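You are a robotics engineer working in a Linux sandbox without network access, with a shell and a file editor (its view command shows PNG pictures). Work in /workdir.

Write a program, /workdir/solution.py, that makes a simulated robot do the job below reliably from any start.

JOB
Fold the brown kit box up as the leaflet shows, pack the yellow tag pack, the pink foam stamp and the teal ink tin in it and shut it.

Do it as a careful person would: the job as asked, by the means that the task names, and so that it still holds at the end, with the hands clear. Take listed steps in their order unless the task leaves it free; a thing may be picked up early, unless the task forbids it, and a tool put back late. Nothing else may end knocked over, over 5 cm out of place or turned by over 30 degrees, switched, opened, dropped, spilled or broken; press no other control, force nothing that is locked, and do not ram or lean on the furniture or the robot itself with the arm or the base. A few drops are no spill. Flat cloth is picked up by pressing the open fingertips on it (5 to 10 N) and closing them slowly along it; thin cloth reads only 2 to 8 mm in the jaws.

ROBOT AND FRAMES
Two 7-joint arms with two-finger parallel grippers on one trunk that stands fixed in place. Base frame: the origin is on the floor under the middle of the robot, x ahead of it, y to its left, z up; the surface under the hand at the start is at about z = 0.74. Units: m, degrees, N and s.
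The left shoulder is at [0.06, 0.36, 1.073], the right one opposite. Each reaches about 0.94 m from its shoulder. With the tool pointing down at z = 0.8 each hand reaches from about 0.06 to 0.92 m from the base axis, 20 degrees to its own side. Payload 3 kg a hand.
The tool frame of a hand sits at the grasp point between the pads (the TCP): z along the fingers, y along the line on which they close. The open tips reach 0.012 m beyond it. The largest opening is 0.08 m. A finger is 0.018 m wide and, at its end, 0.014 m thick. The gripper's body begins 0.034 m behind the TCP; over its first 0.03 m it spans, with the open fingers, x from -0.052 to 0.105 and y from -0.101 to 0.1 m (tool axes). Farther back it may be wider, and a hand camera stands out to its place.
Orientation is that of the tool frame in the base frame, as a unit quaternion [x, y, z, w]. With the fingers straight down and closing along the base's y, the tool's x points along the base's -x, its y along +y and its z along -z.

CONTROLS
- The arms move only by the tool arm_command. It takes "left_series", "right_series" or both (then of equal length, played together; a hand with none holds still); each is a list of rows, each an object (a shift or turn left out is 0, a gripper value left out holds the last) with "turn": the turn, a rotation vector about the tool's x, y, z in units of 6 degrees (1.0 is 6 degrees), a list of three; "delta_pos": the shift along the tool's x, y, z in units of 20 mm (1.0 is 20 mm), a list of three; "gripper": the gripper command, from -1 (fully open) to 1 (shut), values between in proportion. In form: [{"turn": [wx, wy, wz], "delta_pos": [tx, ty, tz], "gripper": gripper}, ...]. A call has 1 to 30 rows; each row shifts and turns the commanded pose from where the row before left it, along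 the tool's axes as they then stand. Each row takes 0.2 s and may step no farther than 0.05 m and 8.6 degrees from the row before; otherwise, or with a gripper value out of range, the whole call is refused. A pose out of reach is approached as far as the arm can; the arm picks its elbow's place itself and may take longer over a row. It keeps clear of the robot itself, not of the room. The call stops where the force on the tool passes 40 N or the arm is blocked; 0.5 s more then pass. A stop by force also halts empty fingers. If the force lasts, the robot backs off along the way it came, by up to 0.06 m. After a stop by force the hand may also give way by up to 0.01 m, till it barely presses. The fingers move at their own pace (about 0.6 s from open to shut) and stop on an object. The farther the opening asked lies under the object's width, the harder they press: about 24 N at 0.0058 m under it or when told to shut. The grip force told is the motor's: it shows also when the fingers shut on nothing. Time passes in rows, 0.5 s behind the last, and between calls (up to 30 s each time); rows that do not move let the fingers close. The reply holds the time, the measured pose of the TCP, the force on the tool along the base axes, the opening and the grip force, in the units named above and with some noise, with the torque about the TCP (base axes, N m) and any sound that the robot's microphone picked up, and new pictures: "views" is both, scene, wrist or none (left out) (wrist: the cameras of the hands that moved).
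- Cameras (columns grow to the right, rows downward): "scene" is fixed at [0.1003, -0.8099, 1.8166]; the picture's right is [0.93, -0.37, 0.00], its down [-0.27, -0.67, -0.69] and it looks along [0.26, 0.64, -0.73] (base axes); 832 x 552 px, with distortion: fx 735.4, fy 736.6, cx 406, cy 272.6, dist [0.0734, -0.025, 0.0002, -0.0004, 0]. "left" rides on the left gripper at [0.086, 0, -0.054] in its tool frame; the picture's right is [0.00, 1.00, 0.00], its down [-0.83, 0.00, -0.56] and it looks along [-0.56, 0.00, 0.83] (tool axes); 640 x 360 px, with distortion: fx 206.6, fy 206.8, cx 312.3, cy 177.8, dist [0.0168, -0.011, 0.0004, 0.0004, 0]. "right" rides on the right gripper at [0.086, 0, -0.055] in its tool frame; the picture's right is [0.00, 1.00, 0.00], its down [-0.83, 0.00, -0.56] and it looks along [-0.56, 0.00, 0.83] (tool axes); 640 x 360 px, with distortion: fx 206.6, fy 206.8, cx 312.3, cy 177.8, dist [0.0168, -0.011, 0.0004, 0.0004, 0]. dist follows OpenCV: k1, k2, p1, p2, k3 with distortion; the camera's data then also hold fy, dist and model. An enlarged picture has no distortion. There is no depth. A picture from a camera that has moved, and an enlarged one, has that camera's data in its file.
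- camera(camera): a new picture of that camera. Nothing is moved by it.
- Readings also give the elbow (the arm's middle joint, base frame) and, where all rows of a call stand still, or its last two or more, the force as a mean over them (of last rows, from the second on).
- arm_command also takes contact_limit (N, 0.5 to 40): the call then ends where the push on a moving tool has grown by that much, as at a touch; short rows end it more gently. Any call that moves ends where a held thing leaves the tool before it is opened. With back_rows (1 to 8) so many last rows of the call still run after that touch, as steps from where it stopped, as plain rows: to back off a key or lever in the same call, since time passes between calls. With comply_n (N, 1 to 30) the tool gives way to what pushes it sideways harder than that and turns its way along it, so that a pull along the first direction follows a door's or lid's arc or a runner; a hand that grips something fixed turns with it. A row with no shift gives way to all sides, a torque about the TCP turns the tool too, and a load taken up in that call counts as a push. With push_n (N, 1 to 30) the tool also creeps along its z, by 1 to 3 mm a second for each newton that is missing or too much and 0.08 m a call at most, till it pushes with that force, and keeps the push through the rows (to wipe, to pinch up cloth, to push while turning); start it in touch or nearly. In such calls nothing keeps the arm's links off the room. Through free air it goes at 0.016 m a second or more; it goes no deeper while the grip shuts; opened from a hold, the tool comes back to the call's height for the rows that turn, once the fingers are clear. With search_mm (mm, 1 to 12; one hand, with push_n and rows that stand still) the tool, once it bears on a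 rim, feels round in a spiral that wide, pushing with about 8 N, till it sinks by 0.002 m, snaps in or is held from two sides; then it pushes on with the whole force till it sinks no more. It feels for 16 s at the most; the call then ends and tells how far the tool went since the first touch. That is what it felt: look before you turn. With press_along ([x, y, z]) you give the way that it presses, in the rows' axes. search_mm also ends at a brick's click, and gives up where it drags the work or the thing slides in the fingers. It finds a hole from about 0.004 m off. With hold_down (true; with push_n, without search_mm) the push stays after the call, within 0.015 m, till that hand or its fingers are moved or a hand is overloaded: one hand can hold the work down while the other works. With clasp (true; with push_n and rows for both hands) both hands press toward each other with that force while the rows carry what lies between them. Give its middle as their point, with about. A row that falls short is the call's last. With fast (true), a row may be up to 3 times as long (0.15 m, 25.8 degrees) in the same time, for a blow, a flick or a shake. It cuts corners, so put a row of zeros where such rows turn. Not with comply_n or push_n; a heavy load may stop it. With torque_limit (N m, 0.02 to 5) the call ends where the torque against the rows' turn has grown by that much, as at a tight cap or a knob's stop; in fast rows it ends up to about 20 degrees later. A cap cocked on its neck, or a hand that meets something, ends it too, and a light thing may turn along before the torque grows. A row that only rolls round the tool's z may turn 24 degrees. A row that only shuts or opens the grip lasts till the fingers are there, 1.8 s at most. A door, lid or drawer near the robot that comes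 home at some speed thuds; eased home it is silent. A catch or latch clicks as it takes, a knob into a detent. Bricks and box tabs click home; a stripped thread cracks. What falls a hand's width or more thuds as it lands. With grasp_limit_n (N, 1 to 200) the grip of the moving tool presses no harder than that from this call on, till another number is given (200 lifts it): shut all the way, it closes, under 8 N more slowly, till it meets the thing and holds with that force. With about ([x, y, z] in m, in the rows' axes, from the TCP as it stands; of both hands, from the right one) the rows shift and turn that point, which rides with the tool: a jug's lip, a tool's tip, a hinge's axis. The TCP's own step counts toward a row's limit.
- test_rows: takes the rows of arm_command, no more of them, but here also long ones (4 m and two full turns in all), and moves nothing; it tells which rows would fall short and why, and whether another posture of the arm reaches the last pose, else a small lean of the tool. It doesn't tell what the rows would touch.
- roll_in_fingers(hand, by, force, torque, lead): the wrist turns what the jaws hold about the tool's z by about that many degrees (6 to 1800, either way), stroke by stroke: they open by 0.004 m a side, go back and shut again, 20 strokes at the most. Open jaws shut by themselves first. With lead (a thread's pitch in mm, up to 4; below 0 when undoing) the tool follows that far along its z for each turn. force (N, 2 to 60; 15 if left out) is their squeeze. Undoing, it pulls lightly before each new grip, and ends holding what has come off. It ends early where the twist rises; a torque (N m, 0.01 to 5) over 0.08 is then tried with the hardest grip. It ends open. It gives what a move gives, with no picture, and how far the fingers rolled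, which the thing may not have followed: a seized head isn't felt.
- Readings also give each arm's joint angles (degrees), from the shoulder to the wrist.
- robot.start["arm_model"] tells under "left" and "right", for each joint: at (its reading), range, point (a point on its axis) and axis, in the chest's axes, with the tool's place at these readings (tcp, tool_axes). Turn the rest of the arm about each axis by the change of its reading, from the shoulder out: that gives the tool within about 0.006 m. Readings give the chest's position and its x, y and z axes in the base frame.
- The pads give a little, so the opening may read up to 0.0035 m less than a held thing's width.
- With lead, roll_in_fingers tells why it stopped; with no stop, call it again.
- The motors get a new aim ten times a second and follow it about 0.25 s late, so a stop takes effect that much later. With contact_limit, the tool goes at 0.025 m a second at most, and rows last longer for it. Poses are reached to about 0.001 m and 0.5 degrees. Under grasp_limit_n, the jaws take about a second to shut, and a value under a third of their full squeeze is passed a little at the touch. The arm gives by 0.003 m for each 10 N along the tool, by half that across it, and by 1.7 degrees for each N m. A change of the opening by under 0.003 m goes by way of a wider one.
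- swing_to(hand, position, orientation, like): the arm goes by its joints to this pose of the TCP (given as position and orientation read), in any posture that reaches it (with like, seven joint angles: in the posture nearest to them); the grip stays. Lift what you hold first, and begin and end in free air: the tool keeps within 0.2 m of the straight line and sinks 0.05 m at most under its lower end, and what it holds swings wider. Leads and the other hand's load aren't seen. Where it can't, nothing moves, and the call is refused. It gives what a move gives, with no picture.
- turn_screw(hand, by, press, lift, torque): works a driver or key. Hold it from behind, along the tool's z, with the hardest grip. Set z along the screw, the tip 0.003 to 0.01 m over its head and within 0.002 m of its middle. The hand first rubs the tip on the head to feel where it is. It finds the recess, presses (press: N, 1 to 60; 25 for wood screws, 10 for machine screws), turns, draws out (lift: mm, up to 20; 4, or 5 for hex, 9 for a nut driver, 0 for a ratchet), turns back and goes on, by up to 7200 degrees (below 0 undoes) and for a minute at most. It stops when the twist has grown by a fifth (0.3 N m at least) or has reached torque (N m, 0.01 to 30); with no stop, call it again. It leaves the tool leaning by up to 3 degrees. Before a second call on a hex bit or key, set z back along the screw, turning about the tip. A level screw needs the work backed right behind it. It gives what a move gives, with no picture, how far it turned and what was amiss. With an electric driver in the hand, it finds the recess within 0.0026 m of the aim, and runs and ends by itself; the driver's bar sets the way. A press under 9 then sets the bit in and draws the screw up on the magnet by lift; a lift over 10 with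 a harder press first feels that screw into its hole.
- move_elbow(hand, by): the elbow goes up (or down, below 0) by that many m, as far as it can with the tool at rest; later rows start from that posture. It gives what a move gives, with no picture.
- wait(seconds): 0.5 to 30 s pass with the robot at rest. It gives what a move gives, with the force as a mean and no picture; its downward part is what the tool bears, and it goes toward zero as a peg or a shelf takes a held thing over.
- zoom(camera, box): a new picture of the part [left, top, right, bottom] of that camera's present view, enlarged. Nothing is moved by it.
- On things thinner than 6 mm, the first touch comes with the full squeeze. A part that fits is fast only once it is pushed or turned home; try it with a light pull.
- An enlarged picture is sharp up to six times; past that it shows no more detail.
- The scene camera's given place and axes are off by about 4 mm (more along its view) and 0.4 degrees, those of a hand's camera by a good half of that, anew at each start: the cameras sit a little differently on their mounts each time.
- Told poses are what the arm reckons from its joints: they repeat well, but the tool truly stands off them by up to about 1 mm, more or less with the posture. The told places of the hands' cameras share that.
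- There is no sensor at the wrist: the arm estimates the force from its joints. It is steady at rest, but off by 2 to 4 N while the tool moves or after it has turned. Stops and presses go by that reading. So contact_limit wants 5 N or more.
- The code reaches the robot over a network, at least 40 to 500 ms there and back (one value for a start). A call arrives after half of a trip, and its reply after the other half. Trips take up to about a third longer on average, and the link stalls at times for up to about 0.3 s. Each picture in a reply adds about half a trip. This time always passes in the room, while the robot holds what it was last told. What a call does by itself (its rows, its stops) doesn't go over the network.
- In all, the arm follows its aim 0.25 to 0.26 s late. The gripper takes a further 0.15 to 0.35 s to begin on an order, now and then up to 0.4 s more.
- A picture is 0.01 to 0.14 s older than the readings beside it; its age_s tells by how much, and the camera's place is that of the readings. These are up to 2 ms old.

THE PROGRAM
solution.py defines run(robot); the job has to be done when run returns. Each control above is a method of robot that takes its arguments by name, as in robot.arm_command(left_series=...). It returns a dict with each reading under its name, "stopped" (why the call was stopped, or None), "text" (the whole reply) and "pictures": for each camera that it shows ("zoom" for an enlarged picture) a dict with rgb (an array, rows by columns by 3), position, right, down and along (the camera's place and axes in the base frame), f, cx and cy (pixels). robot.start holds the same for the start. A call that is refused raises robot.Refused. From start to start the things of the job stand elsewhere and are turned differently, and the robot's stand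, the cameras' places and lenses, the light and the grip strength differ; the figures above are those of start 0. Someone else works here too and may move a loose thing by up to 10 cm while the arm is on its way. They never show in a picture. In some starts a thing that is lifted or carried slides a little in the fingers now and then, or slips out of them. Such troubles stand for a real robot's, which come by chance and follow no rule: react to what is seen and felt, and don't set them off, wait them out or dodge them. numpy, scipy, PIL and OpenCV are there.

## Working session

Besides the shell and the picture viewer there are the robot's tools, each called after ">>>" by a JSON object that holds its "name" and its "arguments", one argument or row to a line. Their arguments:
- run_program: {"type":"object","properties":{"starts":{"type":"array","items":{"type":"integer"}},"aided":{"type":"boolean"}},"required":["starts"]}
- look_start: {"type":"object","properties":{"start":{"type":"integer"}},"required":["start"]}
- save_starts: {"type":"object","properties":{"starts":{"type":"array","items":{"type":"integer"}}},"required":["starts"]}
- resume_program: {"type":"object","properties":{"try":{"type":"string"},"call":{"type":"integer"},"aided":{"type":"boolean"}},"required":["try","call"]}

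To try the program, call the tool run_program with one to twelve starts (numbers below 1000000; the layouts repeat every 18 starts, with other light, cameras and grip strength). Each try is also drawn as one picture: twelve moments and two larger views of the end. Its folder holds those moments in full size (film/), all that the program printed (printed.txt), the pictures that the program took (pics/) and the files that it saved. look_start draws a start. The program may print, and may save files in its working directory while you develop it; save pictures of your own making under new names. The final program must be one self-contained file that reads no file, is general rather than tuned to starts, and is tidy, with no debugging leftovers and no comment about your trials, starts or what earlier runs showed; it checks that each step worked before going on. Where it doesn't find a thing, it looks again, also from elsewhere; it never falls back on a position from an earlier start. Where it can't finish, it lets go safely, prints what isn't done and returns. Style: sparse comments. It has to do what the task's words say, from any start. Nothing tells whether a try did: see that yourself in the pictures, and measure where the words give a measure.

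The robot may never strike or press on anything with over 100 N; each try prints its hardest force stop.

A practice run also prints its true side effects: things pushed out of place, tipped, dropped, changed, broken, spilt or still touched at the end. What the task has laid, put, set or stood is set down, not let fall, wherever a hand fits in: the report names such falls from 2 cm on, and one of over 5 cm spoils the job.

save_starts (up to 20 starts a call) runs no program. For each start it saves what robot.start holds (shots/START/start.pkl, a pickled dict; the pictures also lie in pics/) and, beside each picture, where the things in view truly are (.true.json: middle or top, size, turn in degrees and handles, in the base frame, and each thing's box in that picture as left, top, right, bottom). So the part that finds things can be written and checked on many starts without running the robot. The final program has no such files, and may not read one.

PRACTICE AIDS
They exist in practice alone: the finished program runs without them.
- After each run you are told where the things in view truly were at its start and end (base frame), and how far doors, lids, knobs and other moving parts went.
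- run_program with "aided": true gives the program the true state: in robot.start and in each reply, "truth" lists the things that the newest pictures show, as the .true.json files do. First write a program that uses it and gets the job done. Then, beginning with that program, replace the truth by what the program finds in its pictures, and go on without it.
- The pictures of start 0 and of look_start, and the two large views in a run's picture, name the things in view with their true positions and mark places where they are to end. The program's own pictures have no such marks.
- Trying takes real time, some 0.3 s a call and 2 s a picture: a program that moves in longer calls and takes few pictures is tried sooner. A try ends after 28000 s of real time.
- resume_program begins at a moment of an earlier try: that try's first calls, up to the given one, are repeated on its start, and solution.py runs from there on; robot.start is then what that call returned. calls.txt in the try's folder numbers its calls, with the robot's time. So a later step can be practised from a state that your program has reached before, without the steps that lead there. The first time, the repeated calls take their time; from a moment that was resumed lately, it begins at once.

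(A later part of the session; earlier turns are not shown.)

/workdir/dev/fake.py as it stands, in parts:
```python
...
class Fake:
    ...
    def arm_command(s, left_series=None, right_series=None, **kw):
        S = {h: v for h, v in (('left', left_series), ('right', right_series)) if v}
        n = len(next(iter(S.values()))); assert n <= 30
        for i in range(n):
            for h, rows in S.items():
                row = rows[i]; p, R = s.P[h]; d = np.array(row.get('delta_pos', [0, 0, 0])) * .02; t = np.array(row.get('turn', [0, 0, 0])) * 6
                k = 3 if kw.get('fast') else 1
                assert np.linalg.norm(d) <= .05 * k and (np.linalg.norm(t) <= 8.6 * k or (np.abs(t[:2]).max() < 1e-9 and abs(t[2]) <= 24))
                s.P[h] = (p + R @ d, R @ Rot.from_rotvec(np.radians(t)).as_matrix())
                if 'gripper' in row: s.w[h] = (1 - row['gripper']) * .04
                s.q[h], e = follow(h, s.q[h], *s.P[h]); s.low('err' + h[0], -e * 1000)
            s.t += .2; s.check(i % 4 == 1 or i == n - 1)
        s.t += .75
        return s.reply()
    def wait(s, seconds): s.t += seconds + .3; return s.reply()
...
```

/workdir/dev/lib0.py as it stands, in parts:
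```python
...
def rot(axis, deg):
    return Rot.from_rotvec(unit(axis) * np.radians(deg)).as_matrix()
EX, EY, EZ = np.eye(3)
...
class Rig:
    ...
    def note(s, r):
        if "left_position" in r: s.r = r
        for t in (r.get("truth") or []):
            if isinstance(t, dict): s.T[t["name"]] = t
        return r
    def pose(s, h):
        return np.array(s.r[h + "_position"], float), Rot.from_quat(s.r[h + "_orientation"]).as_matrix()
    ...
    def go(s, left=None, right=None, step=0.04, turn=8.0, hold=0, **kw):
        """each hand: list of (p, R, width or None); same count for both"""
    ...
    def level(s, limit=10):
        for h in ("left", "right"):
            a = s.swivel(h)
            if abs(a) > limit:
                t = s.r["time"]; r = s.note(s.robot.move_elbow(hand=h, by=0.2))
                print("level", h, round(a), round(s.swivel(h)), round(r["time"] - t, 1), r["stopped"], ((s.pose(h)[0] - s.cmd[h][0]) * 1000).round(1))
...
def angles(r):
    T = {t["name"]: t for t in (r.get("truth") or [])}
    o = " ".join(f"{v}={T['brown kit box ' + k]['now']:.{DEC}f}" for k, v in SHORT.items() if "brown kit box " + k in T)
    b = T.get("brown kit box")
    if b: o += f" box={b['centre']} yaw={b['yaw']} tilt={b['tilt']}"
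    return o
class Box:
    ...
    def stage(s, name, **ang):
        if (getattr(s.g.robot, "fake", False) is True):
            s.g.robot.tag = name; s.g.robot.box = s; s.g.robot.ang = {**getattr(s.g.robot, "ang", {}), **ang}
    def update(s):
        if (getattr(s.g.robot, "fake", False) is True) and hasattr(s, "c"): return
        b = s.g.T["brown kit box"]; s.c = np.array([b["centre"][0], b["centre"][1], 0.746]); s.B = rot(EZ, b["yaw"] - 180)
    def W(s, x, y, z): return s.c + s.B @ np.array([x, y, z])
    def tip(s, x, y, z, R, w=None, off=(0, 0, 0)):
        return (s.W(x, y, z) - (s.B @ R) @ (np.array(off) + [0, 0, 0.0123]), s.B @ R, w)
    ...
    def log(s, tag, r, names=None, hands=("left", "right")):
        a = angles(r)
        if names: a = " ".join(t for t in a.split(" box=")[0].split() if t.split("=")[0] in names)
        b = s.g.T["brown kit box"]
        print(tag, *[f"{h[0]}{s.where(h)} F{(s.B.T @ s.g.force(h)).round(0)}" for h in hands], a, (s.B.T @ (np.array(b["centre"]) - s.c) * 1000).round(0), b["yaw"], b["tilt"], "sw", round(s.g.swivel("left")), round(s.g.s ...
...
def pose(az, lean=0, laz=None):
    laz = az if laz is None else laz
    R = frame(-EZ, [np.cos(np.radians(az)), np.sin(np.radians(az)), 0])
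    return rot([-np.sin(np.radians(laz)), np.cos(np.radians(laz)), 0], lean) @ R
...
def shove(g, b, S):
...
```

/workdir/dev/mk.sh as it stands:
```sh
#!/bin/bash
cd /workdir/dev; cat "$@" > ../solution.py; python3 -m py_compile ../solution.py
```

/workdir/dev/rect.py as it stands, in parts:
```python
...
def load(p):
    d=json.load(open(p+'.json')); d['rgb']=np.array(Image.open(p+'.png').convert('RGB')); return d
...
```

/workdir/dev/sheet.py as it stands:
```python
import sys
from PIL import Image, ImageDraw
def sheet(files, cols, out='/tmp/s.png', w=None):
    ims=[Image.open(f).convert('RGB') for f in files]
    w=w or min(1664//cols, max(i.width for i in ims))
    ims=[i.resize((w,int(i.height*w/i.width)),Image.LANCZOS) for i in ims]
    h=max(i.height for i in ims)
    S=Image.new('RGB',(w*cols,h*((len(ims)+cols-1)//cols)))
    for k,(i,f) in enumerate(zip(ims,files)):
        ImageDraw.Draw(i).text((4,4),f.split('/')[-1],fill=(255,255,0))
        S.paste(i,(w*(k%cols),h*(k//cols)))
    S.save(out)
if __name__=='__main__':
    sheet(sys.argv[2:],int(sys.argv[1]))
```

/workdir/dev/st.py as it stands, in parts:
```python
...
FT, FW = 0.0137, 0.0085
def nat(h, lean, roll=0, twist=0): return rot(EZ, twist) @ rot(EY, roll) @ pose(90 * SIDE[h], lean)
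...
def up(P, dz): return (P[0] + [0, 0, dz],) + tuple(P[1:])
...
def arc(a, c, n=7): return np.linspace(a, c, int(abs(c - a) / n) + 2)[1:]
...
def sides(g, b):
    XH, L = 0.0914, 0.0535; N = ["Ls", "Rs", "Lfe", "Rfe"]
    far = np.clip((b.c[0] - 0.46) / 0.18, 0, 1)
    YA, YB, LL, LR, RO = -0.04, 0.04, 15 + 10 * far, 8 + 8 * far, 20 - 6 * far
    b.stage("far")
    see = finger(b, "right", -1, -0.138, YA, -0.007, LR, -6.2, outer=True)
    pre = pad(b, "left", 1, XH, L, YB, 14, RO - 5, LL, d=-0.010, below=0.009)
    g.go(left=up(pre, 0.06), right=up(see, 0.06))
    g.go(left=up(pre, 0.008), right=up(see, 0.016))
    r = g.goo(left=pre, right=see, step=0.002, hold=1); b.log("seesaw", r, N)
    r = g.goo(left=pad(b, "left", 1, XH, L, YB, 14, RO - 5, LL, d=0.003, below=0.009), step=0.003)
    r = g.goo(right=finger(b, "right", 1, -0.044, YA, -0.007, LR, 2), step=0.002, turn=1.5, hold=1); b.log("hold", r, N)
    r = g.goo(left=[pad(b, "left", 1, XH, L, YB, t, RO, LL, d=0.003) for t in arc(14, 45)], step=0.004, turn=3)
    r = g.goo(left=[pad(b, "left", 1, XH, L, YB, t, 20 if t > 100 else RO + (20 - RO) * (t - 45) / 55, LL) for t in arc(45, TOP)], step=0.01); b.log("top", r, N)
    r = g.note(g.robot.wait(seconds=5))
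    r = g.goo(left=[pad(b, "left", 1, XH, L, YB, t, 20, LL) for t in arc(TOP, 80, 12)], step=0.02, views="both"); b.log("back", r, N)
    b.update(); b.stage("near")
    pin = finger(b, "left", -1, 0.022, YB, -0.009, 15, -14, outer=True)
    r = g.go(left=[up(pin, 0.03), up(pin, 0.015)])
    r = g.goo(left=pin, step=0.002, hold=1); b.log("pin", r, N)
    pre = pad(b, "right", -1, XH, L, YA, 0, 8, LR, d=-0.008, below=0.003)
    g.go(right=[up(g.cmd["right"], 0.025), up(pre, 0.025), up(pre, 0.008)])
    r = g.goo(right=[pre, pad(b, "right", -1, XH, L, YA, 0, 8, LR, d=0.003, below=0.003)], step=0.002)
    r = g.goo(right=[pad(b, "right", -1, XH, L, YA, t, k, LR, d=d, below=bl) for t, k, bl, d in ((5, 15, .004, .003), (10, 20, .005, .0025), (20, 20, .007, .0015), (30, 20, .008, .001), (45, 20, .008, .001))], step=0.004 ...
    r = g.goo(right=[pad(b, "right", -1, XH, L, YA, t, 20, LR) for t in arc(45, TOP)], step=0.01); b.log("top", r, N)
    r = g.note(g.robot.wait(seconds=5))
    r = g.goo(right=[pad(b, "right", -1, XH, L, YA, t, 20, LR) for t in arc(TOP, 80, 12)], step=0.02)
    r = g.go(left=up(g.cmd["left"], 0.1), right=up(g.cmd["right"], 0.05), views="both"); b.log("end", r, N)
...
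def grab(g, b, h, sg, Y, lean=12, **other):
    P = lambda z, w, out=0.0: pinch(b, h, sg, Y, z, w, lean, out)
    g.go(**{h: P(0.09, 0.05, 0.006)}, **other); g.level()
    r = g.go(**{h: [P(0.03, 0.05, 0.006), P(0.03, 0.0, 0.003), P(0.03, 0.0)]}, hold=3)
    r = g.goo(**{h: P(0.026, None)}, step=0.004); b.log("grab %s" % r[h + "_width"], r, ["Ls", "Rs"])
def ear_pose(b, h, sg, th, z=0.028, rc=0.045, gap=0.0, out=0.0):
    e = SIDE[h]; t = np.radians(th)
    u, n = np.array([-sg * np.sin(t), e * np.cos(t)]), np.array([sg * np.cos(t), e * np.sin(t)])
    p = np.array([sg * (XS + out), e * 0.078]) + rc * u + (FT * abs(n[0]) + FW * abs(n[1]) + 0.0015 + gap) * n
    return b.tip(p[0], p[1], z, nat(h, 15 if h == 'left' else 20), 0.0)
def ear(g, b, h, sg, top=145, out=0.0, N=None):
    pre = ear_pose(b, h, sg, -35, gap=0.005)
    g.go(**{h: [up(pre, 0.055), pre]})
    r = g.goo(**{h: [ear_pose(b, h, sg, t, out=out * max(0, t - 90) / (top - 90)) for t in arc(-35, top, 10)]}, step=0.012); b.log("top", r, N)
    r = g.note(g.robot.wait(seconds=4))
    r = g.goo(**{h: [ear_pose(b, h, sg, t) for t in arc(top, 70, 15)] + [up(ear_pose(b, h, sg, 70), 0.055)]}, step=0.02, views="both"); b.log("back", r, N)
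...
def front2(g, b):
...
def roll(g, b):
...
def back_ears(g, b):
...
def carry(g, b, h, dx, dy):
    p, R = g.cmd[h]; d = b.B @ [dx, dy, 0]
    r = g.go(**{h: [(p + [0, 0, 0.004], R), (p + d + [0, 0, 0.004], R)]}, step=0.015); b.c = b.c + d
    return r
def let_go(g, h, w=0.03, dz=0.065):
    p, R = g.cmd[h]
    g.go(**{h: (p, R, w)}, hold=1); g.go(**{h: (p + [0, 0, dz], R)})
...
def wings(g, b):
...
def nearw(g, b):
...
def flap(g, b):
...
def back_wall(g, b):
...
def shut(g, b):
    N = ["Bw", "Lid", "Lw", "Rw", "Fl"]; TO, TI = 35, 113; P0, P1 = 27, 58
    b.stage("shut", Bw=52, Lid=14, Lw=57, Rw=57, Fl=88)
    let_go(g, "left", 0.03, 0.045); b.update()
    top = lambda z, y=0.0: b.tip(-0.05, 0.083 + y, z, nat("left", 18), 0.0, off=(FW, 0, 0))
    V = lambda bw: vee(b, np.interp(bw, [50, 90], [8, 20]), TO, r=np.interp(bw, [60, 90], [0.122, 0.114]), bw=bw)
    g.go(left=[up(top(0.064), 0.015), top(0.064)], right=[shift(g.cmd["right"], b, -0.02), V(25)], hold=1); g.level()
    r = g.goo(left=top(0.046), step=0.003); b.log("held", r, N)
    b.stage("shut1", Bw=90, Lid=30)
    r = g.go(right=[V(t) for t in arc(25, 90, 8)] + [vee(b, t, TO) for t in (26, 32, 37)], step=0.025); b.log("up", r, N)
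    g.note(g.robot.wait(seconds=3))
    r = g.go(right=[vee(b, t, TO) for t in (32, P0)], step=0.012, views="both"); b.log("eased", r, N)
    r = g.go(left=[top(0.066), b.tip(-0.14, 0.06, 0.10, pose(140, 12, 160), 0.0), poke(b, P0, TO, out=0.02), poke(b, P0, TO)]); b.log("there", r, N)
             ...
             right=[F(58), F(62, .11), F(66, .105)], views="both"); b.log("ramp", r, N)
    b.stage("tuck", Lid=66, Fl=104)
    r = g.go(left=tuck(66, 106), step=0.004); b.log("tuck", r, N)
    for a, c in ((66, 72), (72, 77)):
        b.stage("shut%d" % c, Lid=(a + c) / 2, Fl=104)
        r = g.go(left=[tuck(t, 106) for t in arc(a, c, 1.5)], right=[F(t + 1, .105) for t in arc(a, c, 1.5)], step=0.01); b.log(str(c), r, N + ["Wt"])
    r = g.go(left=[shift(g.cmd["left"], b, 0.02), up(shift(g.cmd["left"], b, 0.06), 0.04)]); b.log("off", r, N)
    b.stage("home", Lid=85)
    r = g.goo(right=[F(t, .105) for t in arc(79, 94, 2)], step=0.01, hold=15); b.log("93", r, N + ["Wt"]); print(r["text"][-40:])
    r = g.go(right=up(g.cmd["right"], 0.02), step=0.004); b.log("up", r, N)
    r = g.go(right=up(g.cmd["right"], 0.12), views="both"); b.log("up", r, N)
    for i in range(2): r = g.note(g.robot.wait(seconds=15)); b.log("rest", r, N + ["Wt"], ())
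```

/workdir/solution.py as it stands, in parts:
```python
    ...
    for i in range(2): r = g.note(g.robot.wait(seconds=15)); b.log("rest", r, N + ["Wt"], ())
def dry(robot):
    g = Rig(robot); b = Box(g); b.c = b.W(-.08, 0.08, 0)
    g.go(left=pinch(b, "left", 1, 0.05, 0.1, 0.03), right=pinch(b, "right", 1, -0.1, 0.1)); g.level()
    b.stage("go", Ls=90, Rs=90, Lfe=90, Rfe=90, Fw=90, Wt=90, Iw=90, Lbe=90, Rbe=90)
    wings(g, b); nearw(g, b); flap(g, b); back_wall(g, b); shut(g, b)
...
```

View /workdir/start0/pics/000_scene.png

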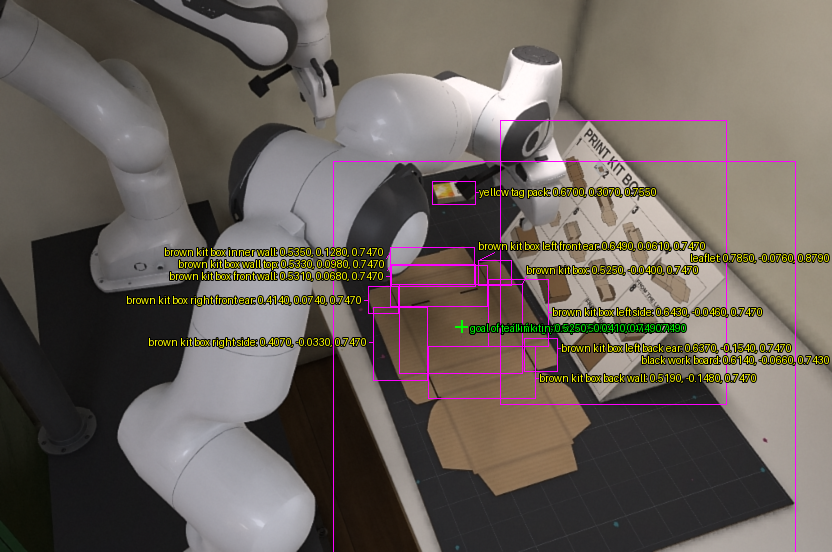

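```bash
cd /workdir; ls runs/047_start3 runs/047_start3/pics | head -50; ls runs/039_start3/pics | head -30; python3 - <<'E'
import pickle,json
for n in (0,3,5,16):
    s=pickle.load(open(f'shots/{n}/start.pkl','rb')); print(n,s['left_position'],s['right_position'],s['pictures']['scene']['position'],s['pictures']['scene']['along'],list(s['pictures']['left'].keys()))
d=json.load(open('shots/3/pics/000_scene.true.json'))
for t in (d if isinstance(d,list) else d.get('things',d.get('truth'))): print(t)
E
```

```text
runs/047_start3:
calls.txt
film
film.png
pics
printed.txt
solution.py

runs/047_start3/pics:
183_right.json
183_right.png
183_scene.json
183_scene.png
184_scene.json
184_scene.png
186_right.json
186_right.png
186_scene.json
186_scene.png
195_right.json
195_right.png
195_scene.json
195_scene.png
197_left.json
197_left.png
197_right.json
197_right.png
197_scene.json
197_scene.png
198_left.json
198_left.png
198_right.json
198_right.png
198_scene.json
198_scene.png
201_left.json
201_left.png
201_right.json
201_right.png
201_scene.json
201_scene.png
204_left.json
204_left.png
204_right.json
204_right.png
204_scene.json
204_scene.png
211_right.json
211_right.png
211_scene.json
120_right.json
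120_right.png
120_scene.json
120_scene.png
125_right.json
125_right.png
125_scene.json
125_scene.png
0 [0.3815, 0.352, 1.0172] [0.6264, -0.0041, 0.9863] [ 0.1003 -0.8099  1.8166] [ 0.2578  0.6376 -0.7259] ['position', 'right', 'down', 'along', 'f', 'cx', 'cy', 'fy', 'dist', 'model', 'age_s', 'rgb']
3 [0.573, 0.367, 1.0132] [0.4086, -0.0419, 1.0645] [ 0.2259 -0.6661  1.4291] [ 0.3432  0.699  -0.6275] ['position', 'right', 'down', 'along', 'f', 'cx', 'cy', 'fy', 'dist', 'model', 'age_s', 'rgb']
5 [0.5299, 0.3123, 1.0463] [0.5636, -0.1367, 1.0406] [ 0.2571 -0.9988  1.7212] [ 0.2358  0.6835 -0.6908] ['position', 'right', 'down', 'along', 'f', 'cx', 'cy', 'fy', 'dist', 'model', 'age_s', 'rgb']
16 [0.5457, 0.416, 1.0454] [0.6125, -0.0442, 1.0042] [ 0.2744 -0.6141  1.3762] [ 0.4152  0.6874 -0.5959] ['position', 'right', 'down', 'along', 'f', 'cx', 'cy', 'fy', 'dist', 'model', 'age_s', 'rgb']
{'name': 'brown kit box', 'centre': [0.609, -0.034, 0.747], 'size': [0.183, 0.163, 0.003], 'yaw': -177.0, 'tilt': 0, 'foot_top_z': [0.746, 0.749], 'box': [369, 267, 516, 364]}
{'name': 'yellow tag pack', 'centre': [0.66, 0.283, 0.755], 'size': [0.048, 0.085, 0.018], 'yaw': 99.0, 'tilt': 0, 'foot_top_z': [0.746, 0.764], 'box': [364, 191, 411, 221]}
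{'name': 'brown kit box inside', 'top': [0.609, -0.035, 0.749], 'size': [0.156, 0.126], 'yaw': -177.0}
{'name': 'pink foam stamp', 'centre': [0.553, 0.217, 0.756], 'size': [0.045, 0.045, 0.02], 'yaw': -99.0, 'tilt': 0, 'foot_top_z': [0.746, 0.766], 'box': [338, 224, 366, 249]}
{'name': 'teal ink tin', 'centre': [0.542, 0.294, 0.756], 'size': [0.048, 0.048, 0.021], 'yaw': -83.0, 'tilt': 0, 'foot_top_z': [0.746, 0.767], 'box': [319, 207, 344, 228]}
{'name': 'brown kit box right side', 'centre': [0.491, -0.039, 0.747], 'moves': 'turns', 'axis': [-0.05, 1.0, 0.0], 'pivot': [0.518, -0.038, 0.747], 'now': 0.0, 'shut_open': [90.0, 0.0], 'box': [342, 301, 417, 375]}
{'name': 'brown kit box right front ear', 'centre': [0.486, 0.068, 0.747], 'handles': [[0.489, 0.091, 0.747]], 'moves': 'turns', 'axis': [1.0, 0.05, 0.0], 'pivot': [0.487, 0.039, 0.747], 'now': -0.0, 'shut_open': [90.0, 0.0], 'box': [333, 281, 369, 310]}
{'name': 'brown kit box right back ear', 'centre': [0.496, -0.147, 0.747], 'handles': [[0.502, -0.169, 0.747]], 'moves': 'turns', 'axis': [-1.0, -0.05, 0.0], 'pivot': [0.494, -0.118, 0.747], 'now': 0.0, 'shut_open': [90.0, 0.0], 'box': [387, 362, 436, 400]}
{'name': 'brown kit box inner wall', 'centre': [0.601, 0.134, 0.747], 'handles': [[0.6, 0.152, 0.747]], 'moves': 'turns', 'axis': [1.0, 0.05, 0.0], 'pivot': [0.602, 0.108, 0.747], 'now': -0.0, 'shut_open': [90.0, 0.0], 'box': [346, 236, 441, 279]}
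{'name': 'brown kit box wall top', 'centre': [0.602, 0.104, 0.747], 'moves': 'turns', 'axis': [1.0, 0.05, 0.0], 'pivot': [0.603, 0.101, 0.747], 'now': -0.0, 'shut_open': [90.0, 0.0], 'box': [355, 250, 443, 281]}
{'name': 'brown kit box front wall', 'centre': [0.604, 0.074, 0.747], 'moves': 'turns', 'axis': [1.0, 0.05, 0.0], 'pivot': [0.605, 0.048, 0.747], 'now': -0.0, 'shut_open': [90.0, 0.0], 'box': [355, 251, 461, 300]}
{'name': 'brown kit box back wall', 'centre': [0.614, -0.142, 0.747], 'moves': 'turns', 'axis': [-1.0, -0.05, 0.0], 'pivot': [0.613, -0.115, 0.747], 'now': -0.0, 'shut_open': [90.0, 0.0], 'box': [418, 322, 537, 388]}
{'name': 'brown kit box right lid wing', 'centre': [0.512, -0.253, 0.747], 'handles': [[0.496, -0.266, 0.747]], 'moves': 'turns', 'axis': [-0.05, 1.0, 0.0], 'pivot': [0.532, -0.249, 0.747], 'now': 0.0, 'shut_open': [90.0, 0.0], 'box': [432, 388, 499, 469]}
{'name': 'brown kit box left front ear', 'centre': [0.722, 0.079, 0.747], 'handles': [[0.71, 0.102, 0.747]], 'moves': 'turns', 'axis': [1.0, 0.05, 0.0], 'pivot': [0.724, 0.05, 0.747], 'now': -0.0, 'shut_open': [90.0, 0.0], 'box': [445, 244, 485, 267]}
{'name': 'brown kit box lid', 'centre': [0.619, -0.245, 0.747], 'moves': 'turns', 'axis': [-1.0, -0.05, 0.0], 'pivot': [0.615, -0.168, 0.747], 'now': 0.0, 'shut_open': [90.0, 0.0], 'box': [439, 343, 607, 470]}
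{'name': 'black work board', 'centre': [0.7, -0.051, 0.743], 'size': [0.92, 0.54, 0.006], 'yaw': -87.0, 'tilt': 0, 'foot_top_z': [0.74, 0.746], 'box': [250, 149, 838, 559]}
```

```bash
cd /workdir; ls runs/032_start3/pics runs/033_start3/pics runs/034_start3/pics runs/039_start3/pics runs/044_start3/pics | grep png | tr '\n' ' '; cd dev; python3 sheet.py 3 ../shots/3/pics/000_left.png ../shots/3/pics/000_right.png ../shots/16/pics/000_left.png ../shots/16/pics/000_right.png ../runs/047_start3/pics/186_right.png ../runs/047_start3/pics/197_left.png ../runs/047_start3/pics/204_left.png ../runs/047_start3/pics/211_right.png ../runs/047_start3/pics/184_scene.png
```

```text
000_left.png 000_right.png 000_scene.png 006_left.png 006_right.png 006_scene.png 020_left.png 020_scene.png 032_left.png 032_right.png 032_scene.png 041_left.png 041_scene.png 046_left.png 046_scene.png 071_left.png 071_scene.png 077_left.png 089_left.png 089_scene.png 090_left.png 090_scene.png 097_left.png 097_scene.png 105_left.png 105_scene.png 120_right.png 120_scene.png 125_right.png 125_scene.png 171_right.png 171_scene.png 180_right.png 180_scene.png 187_right.png 187_scene.png 189_left.png 189_right.png 189_scene.png 192_left.png 192_right.png 192_scene.png 195_left.png 195_scene.png 
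```

View /tmp/s.png

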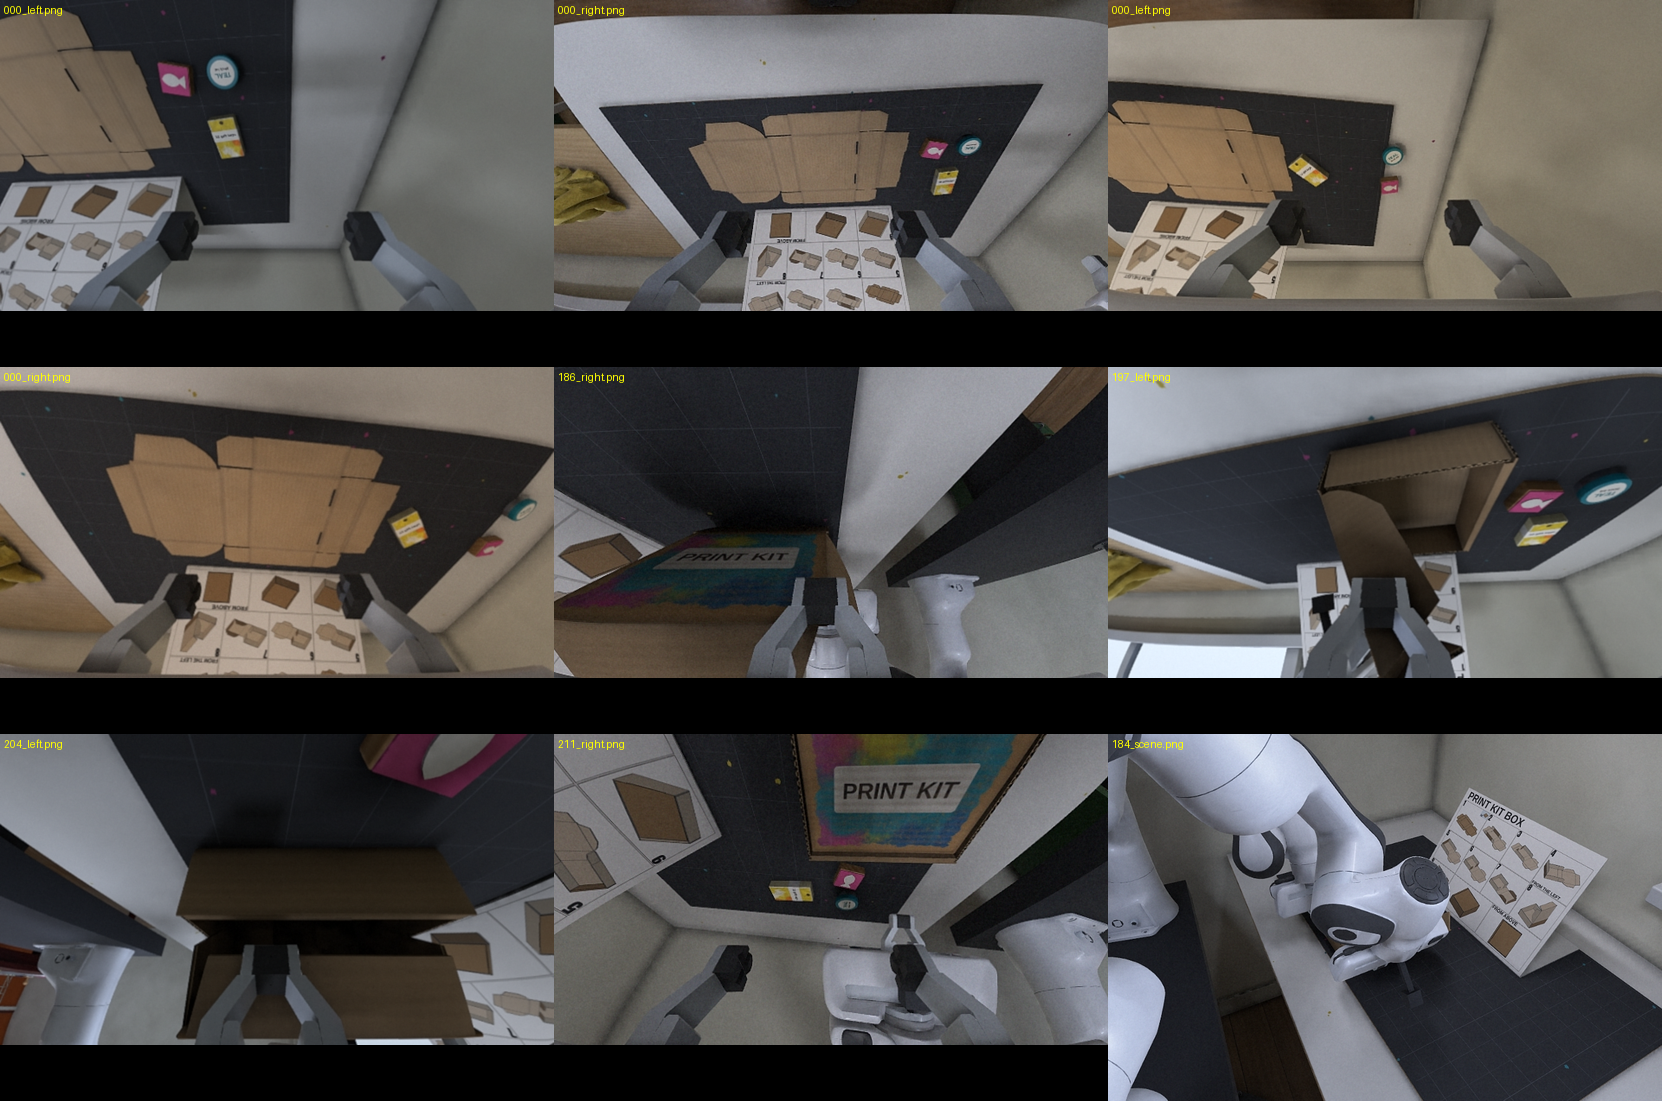

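```bash
cd /workdir/dev; cat > pk.py <<'E'
ITEMS = {"yellow tag pack": (0.024, 0.0425, 0.018), "pink foam stamp": (0.0225, 0.0225, 0.020), "teal ink tin": (0.024, 0.024, 0.021)}
SLOTS = {"yellow tag pack": (0.034, -0.003), "pink foam stamp": (-0.034, -0.032), "teal ink tin": (-0.034, 0.026)}
def grid(xs, ys, z): return [(x, y, z) for x in xs for y in ys]
def underside(w):
    """points of the hand's lower surfaces, from the middle of its tips"""
    pts = grid((-.02, .02), np.linspace(-.101, .101, 11), -.046) + grid((-.052, -.036), (-.016, .016), -.050) + grid((.085, .1, .113), (-.022, .022), -.058)
    for s in (1, -1):
        pts += grid((-FW, 0, FW), (s * w / 2, s * (w / 2 + FT)), 0) + grid((-FW, FW), (s * (w / 2 + FT),), -.018) + grid((-FW, FW), (s * (w / 2 + .02),), -.033)
    return np.array(pts)
def prism_gap(P, c, yaw, hx, hy, top, corner=0.0):
    q = np.abs((P - c) @ rot(EZ, yaw))[:, :2] - [hx - corner, hy - corner]
    d = np.linalg.norm(np.maximum(q, 0), axis=1) + np.minimum(q.max(1), 0) - corner; dz = P[:, 2] - c[2] - top
    return (np.hypot(np.maximum(d, 0), np.maximum(dz, 0)) + np.minimum(np.maximum(d, dz), 0)).min()
def item_prism(name, seen):
    hx, hy, h = ITEMS[name]; return (seen[name][0], seen[name][1], hx, hy, h, hx if "tin" in name else 0.0)
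def see_items(g, b):
    return {k: (np.array([*g.T[k]["centre"][:2], 0.746]), g.T[k]["yaw"]) for k in ITEMS if k in g.T}
def yaw_of(B): return np.degrees(np.arctan2(B[1, 0], B[0, 0]))
def plan_grasp(b, name, seen, tray):
    c, yaw = seen[name]; hx = ITEMS[name][0]; best = None
    solids = [item_prism(k, seen) for k in seen if k != name] + ([(b.c, yaw_of(b.B), 0.094, 0.084, 0.057)] if tray else [])
    solids.append((b.home + b.B0 @ [0.27, -0.02, 0], yaw_of(b.B0), 0.09, 0.22, 0.3))
    step = 10 if "tin" in name else 90 if "stamp" in name else 180
    for az in (yaw + 90 + np.arange(0, 360, step) + 30) % 360 - 30:
        if not -15 <= az <= 215: continue
        for tilt in (0, 4, -4, 8, -8):
            for play in (0.009, 0.005):
                R = pose(az) @ rot(EX, tilt); w = 2 * (hx + play); p = c + [0, 0, 0.006]
                P = underside(w) @ R.T + p
                gap = min([prism_gap(P, *s) for s in solids] + [0.575 - P[:, 1].max()])
                score = min(gap, 0.006) + 0.5 * play - 0.0003 * abs(tilt) - 1e-5 * abs(az - 100)
                if best is None or score > best[0]: best = (score, gap, p, R, w, az, tilt)
    return best[1:]
def at_tips(p, R, w=None): return (np.array(p) - 0.0123 * R[:, 2], R, w)
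def pick(g, b, name, tray):
    for attempt in range(4):
        seen = see_items(g, b); gap, p, R, w, az, tilt = plan_grasp(b, name, seen, tray)
        r = g.go(left=[up(g.cmd["left"], max(0, 0.845 - g.cmd["left"][0][2])), at_tips(p + [0, 0, 0.09], R, w)], views="both"); g.level()
        now = see_items(g, b); d = np.linalg.norm(now[name][0] - seen[name][0])
        print("pick", name, "gap", round(gap * 1000), "az", round(az), tilt, w, "moved", round(d * 1000))
        if d > 0.003: continue
        r = g.go(left=[at_tips(p + [0, 0, 0.03], R)]); r = g.go(left=at_tips(p, R), step=0.008, views="wrist")
        now = see_items(g, b); d = np.linalg.norm(now[name][0] - seen[name][0]); print("down", round(d * 1000), r["left_force"])
        r = g.go(left=at_tips(p, R, 0.0), hold=3); w0 = r["left_width"]
        r = g.go(left=at_tips(p + [0, 0, 0.07], R), step=0.02, views="wrist"); print("lifted", w0, r["left_width"], r["stopped"], held(g, name))
        if r["left_width"] > 0.04: return True
        g.go(left=(None, None, 0.08), hold=2)
    return False
def held(g, name):
    p, R = g.pose("left"); t = g.T[name]
    return ((np.array(t["centre"]) - p - 0.0123 * R[:, 2]) @ R * 1000).round(1), round((t["yaw"] - yaw_of(R) + 45) % 90 - 45), t["tilt"]
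def put(g, name, p, R, z):
    r = g.go(left=at_tips(p + [0, 0, 0.076], R), step=0.03, views="wrist"); print("over", r["left_width"], r["stopped"], held(g, name))
    if r["left_width"] < 0.04: return False
    r = g.go(left=at_tips(p + [0, 0, z + 0.008], R), step=0.015); r = g.go(left=at_tips(p + [0, 0, z], R), step=0.004, views="wrist"); print("low", r["left_force"], held(g, name), g.T[name]["centre"])
    g.go(left=(None, None, 2 * ITEMS[name][0] + 0.007), hold=3); r = g.go(left=at_tips(p + [0, 0, 0.085], R), step=0.02, views="both")
    return True
def outline(name, seen):
    c, yaw = seen[name]; hx, hy, _ = ITEMS[name]; a = np.radians(np.arange(0, 360, 30))
    P = np.c_[hx * np.cos(a), hx * np.sin(a), 0 * a] if "tin" in name else np.array(grid((-hx, 0, hx), (-hy, 0, hy), 0))
    return P @ rot(EZ, yaw).T + c
def clear_way(g, b):
    for name in ITEMS:
        for attempt in range(3):
            seen = see_items(g, b); Q = (outline(name, seen) - b.c) @ b.B
            if not ((Q[:, 1] < 0.204) & (Q[:, 0] < 0.097)).any(): break
            spots = [b.W(x, y, 0) for x in np.arange(-0.13, 0.11, 0.02) for y in np.arange(0.27, 0.38, 0.02)]
            def room(p):
                P = np.r_[underside(0.064) @ (b.B @ pose(90)).T, grid((-.024, .024), (-.043, 0, .043), 0)] + p
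                return min([prism_gap(P, *item_prism(k, seen)) for k in seen if k != name] + [0.02]) - 0.02 * np.linalg.norm(p - seen[name][0])
            spot = max(spots, key=room); print("park", name, (spot - b.c) @ b.B)
            if pick(g, b, name, False): put(g, name, spot, b.B @ pose(90), 0.006)
def pack(g, b):
    for name in ITEMS:
        for attempt in range(3):
            if pick(g, b, name, True):
                b.update()
                if put(g, name, b.W(*SLOTS[name], 0), b.B @ pose(90), 0.0105): break
        print("packed", name, (b.B.T @ (np.array(g.T[name]["centre"]) - b.c) * 1000).round(0), g.T[name]["yaw"], g.T[name]["tilt"])
E
cat > m.py <<'E'
import builtins, traceback
LOGF = None
def print(*a, **k):
    global LOGF
    if LOGF is None: LOGF = open("log.txt", "w")
    builtins.print(*a, file=LOGF, flush=True)
def mark(g, b, tag, views=True):
    b.stage(tag)
    r = g.go(left=(None, None), right=(None, None), views="both") if views else g.r
    s = f"== {tag} t={r['time']:.0f} " + angles({"truth": list(g.T.values())}); print(s); b.last = s
def whole(g, b):
    b.home, b.B0 = b.c.copy(), b.B.copy()
    g.go(left=b.tip(0.0, 0.2, 0.2, pose(180, 15), 0.08), right=b.tip(0.0, -0.15, 0.2, pose(180, 15), 0.08), views="both"); b.update()
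    clear_way(g, b); b.update()
    shove(g, b, 0.08); mark(g, b, "shoved", False)
    g.go(left=b.tip(0.0, 0.08, 0.12, nat("left", 10), 0.08), right=b.tip(0.0, -0.1, 0.12, nat("right", 10), 0.08), views="both"); b.update(); g.level()
    sides(g, b); mark(g, b, "sides", False)
    b.update(); b.stage("ears", Ls=90, Rs=90)
    grab(g, b, "right", 1, -0.04, left=up(ear_pose(b, "left", -1, -35, gap=0.005), 0.07))
    ear(g, b, "left", -1, out=0.005); ear(g, b, "left", 1); mark(g, b, "ears", False)
    b.update(); b.stage("front", Lfe=90, Rfe=90)
    front2(g, b); b.stage("roll", Fw=90); roll(g, b); mark(g, b, "rolled")
    b.stage("bears", Wt=90, Iw=90); back_ears(g, b); mark(g, b, "bears", False)
    b.update(); b.stage("carry", Lbe=90, Rbe=90); carry(g, b, "left", 0, 0.08); let_go(g, "left"); mark(g, b, "carried"); b.update()
    wings(g, b); mark(g, b, "farw"); nearw(g, b); mark(g, b, "nearw"); flap(g, b); mark(g, b, "flap", False)
    back_wall(g, b); let_go(g, "left", 0.03, 0.065); mark(g, b, "step8"); b.update()
    b.stage("pack", Bw=45, Lid=10); pack(g, b); mark(g, b, "packed", False)
    shut(g, b); mark(g, b, "shut", False)
def run(robot):
    g = Rig(robot); b = Box(g); b.last = ""
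    try: whole(g, b)
    except Exception as e:
        print(traceback.format_exc()); builtins.print("FAILED", repr(e)[:200])
        if getattr(robot, "fake", False) is True: raise
    builtins.print(b.last)
E
python3 - <<'E'
import re
s=open('st.py').read()
s=s.replace('''    let_go(g, "left", 0.03, 0.045); b.update()
''','''    b.update()
''')
s=s[:s.index('def dry(')]
s=s.replace('''    for i in range(2): r = g.note(g.robot.wait(seconds=15)); b.log("rest", r, N + ["Wt"], ())\n''','')
s=s.replace('arc(79, 94, 2)','arc(79, 93, 2)')
open('st.py','w').write(s)
s=open('fake.py').read()
s=s.replace("if 'gripper' in row: s.w[h] = (1 - row['gripper']) * .04","if 'gripper' in row: s.w[h] = max((1 - row['gripper']) * .04, .045 if h == 'left' and s.tag in ('pack', 'start') and s.P[h][0][1] > .13 and s.t > 3 and getattr(s, 'grip', True) else 0)")
open('fake.py','w').write(s)
E
./mk.sh lib0.py st.py pk.py m.py; time python3 fake.py 2 4 7 8 11 14 16
```

```text
start    swl=22@16 sil=-21@16 swr=2@8 wall=-5@11 leaf=1:rblock@2
shoved   swl=20@11 sil=-16@16 swr=14@16 wall=35@11 arm=36:l5b-l5b@14
far      swl=28@4 swr=13@4 wall=82@11 arm=28:l5b-l6@2 hand=16:block-body@2 zl=16:cam@16 zr=21:cam@16
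near     Jr=5:q6@11 swl=24@4 swr=17@8 sir=-20@7 arm=0:l5b-l6@2 hand=17:body-block@2 zl=20:body@7 zr=21:cam@16
ears     Jl=0:q3@4 swl=14@4 sil=-16@4 swr=12@11 wall=59@11 arm=0:l5b-l5b@2 hand=9:block-block@2 boxl=12:body-Rs@2 boxr=11:body-Ls@2
front    swl=-0@11 sil=-19@7 swr=12@4 wall=69@11 arm=7:body-l5b@8 boxr=11:body-Ls@2
roll     swl=-0@2 sil=-19@4 swr=10@4 wall=71@11 arm=0:l6-l5b@2 hand=13:body-body@2 boxl=0:body-Iw@2 boxr=11:body-Ls@2
rolled   swl=-6@2 sil=-14@16 swr=10@4 wall=87@11 arm=38:body-l5b@8 boxr=11:body-Ls@2
bears    swl=-2@11 sil=-13@16 swr=10@4 wall=70@11 arm=38:body-l5b@8 boxr=11:body-Ls@2
bears1   Jl=0:q3@7 Jr=4:q4@2 swl=-1@16 sil=-14@4 swr=10@4 wall=70@11 arm=37:l5b-l5b@2 boxl=8:body-Wt@2
bears2   Jl=0:q3@7 Jr=7:q4@2 swl=-1@16 swr=29@7 arm=0:l5b-l5b@2 boxl=8:body-Wt@2 boxr=9:body-Rs@2
bears3   Jl=0:q3@7 swl=-1@16 swr=13@4 sir=-11@2 arm=0:l5b-l5b@2 hand=23:block-block@2 boxl=8:body-Wt@2 boxr=9:body-Ls@2
carry    Jl=0:q3@7 swl=-1@11 swr=10@4 wall=78@11 arm=27:l5b-l5b@2 boxl=12:body-Wt@4
carried  Jl=7:q3@7 swl=-2@16 swr=10@4 wall=78@11
farw     Jl=0:q3@7 swl=6@14 sil=-16@2 swr=11@4 sir=-11@2 wall=89@11 arm=43:l6-l5a@8 boxl=14:cam-Rs@2 zr=26:body@2
nearw    Jl=0:q3@7 Jr=8:q6@7 swl=11@16 sil=-21@4 swr=38@7 arm=0:l6-l5b@4 hand=29:block-body@2 boxl=7:cam-Rs@2 zl=28:body@4 zr=9:cam@7
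flap1    Jl=0:q3@4 Jr=8:q6@7 swl=13@14 swr=44@16 arm=0:l6-l5b@4 hand=24:block-body@2 boxl=0:body-Rw@2 zr=9:cam@7
flap2    Jl=9:q3@4 swl=14@2 swr=44@16 wall=48@11 boxl=8:body-Wt@2 boxr=4:body-Fl@2 zr=17:cam@7
backwall Jl=9:q3@4 Jr=11:q4@2 swl=20@2 swr=2@16 wall=44@11 boxl=6:body-Rs@2 boxr=9:body-Fl@2 zr=13:cam@7
bw30     Jl=9:q3@4 Jr=7:q4@2 swl=15@2 swr=2@16 wall=61@11 boxl=6:body-Rs@2 boxr=0:block-Fl@2
bw60     Jl=9:q3@4 Jr=6:q4@2 swl=15@2 swr=1@8 wall=61@11 boxl=6:body-Rs@2
bw90     Jl=9:q3@4 Jr=9:q4@2 swl=15@2 swr=1@14 wall=61@11 arm=2:l5b-block@7 boxl=6:body-Rs@2
prebend  Jl=9:q3@4 swl=15@2 swr=3@7 wall=61@11 arm=0:l5b-block@4 boxl=6:body-Rs@2
bwback   Jl=9:q3@4 Jr=6:q4@2 swl=15@2 swr=3@7 wall=49@11 arm=0:l5b-block@4 boxl=6:body-Rs@2 boxr=9:cam-Fl@2
step8    Jr=6:q4@2 swl=10@14 swr=1@8 wall=49@11
pack     Jl=0:q1@7 Jr=6:q4@2 swl=17@11 sil=-28@7 swr=1@8 wall=-16@11 leaf=5:lbody@2 boxl=0:block-Wt@8
shut     Jl=0:q3@7 Jr=5:q4@2 swl=16@2 sil=-14@4 swr=4@8 wall=36@16 leaf=27:lbody@14 zr=27:cam@16
shut1    errl=36@4 Jl=0:q1@2 swl=16@2 sil=-51@2 swr=8@8 wall=57@11 boxl=6:block-Rw@2
shut2    Jl=5:q1@2 swl=8@7 sil=-50@2 swr=8@8 wall=70@11 boxl=7:body-Fl@2
shut42   Jl=9:q4@4 swl=8@7 sil=-47@2 swr=8@8 wall=75@11 boxl=0:body-Fl@2 boxr=0:body-Lid@2
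shut50   Jl=7:q4@4 swl=7@7 sil=-44@2 swr=6@8 wall=80@11 boxl=0:body-Fl@2 boxr=5:body-Lid@2
shut58   Jl=6:q4@4 q4r=44@16 swl=11@7 sil=-43@2 swr=5@11 wall=84@11 boxl=0:body-Fl@2 boxr=5:body-Lid@2
rel      errr=67@14 Jl=2:q4@4 q4r=22@14 swl=11@7 sil=-42@2 swr=168@14 sir=-177@14 wall=82@11 boxl=7:body-Fl@2
ramp     errl=118@7 errr=67@14 Jl=2:q4@4 q4r=24@14 swl=20@2 sil=-42@2 swr=145@14 wall=43@2 arm=0:l5b-l5b@14 hand=28:body-body@14 boxr=4:body-Lid@14
tuck     q4r=24@14 swl=21@2 swr=145@14 wall=46@2 arm=0:l5b-l5b@14 hand=12:body-body@14
shut72   errr=56@14 q4r=24@14 swl=23@2 swr=154@14 wall=47@2 arm=0:l5b-l5b@8 hand=11:body-body@14 boxl=12:body-Fl@2
shut77   errr=54@14 q4r=24@14 swl=23@2 swr=162@14 wall=33@2 arm=0:l5b-l5b@8 hand=7:body-body@14
home     errr=614@14 Jr=1:q2@14 q4r=9@14 swl=14@16 swr=177@14 sir=-170@14 wall=44@2 arm=0:l5b-l5b@14 hand=25:body-body@14 boxr=12:cam-Lid@14
time 688Traceback (most recent call last):
  File "<stdin>", line 6, in <module>
ValueError: substring not found

real	0m46.157s
user	1m22.626s
sys	0m0.130s
```

```bash
cd /workdir/dev; python3 - <<'E'
s=open('st.py').read()
s=s.replace('''    let_go(g, "left", 0.03, 0.045); b.update()
''','''    b.update()
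''')
s=s.replace('''    for i in range(2): r = g.note(g.robot.wait(seconds=15)); b.log("rest", r, N + ["Wt"], ())\n''','')
s=s.replace('arc(79, 94, 2)','arc(79, 93, 2)')
open('st.py','w').write(s)
s=open('fake.py').read()
s=s.replace("if 'gripper' in row: s.w[h] = (1 - row['gripper']) * .04","if 'gripper' in row: s.w[h] = max((1 - row['gripper']) * .04, .045 if h == 'left' and s.tag in ('pack', 'start') and s.P[h][0][2] < .8 else 0)")
open('fake.py','w').write(s)
E
./mk.sh lib0.py st.py pk.py m.py
```

```text
(no output)
```

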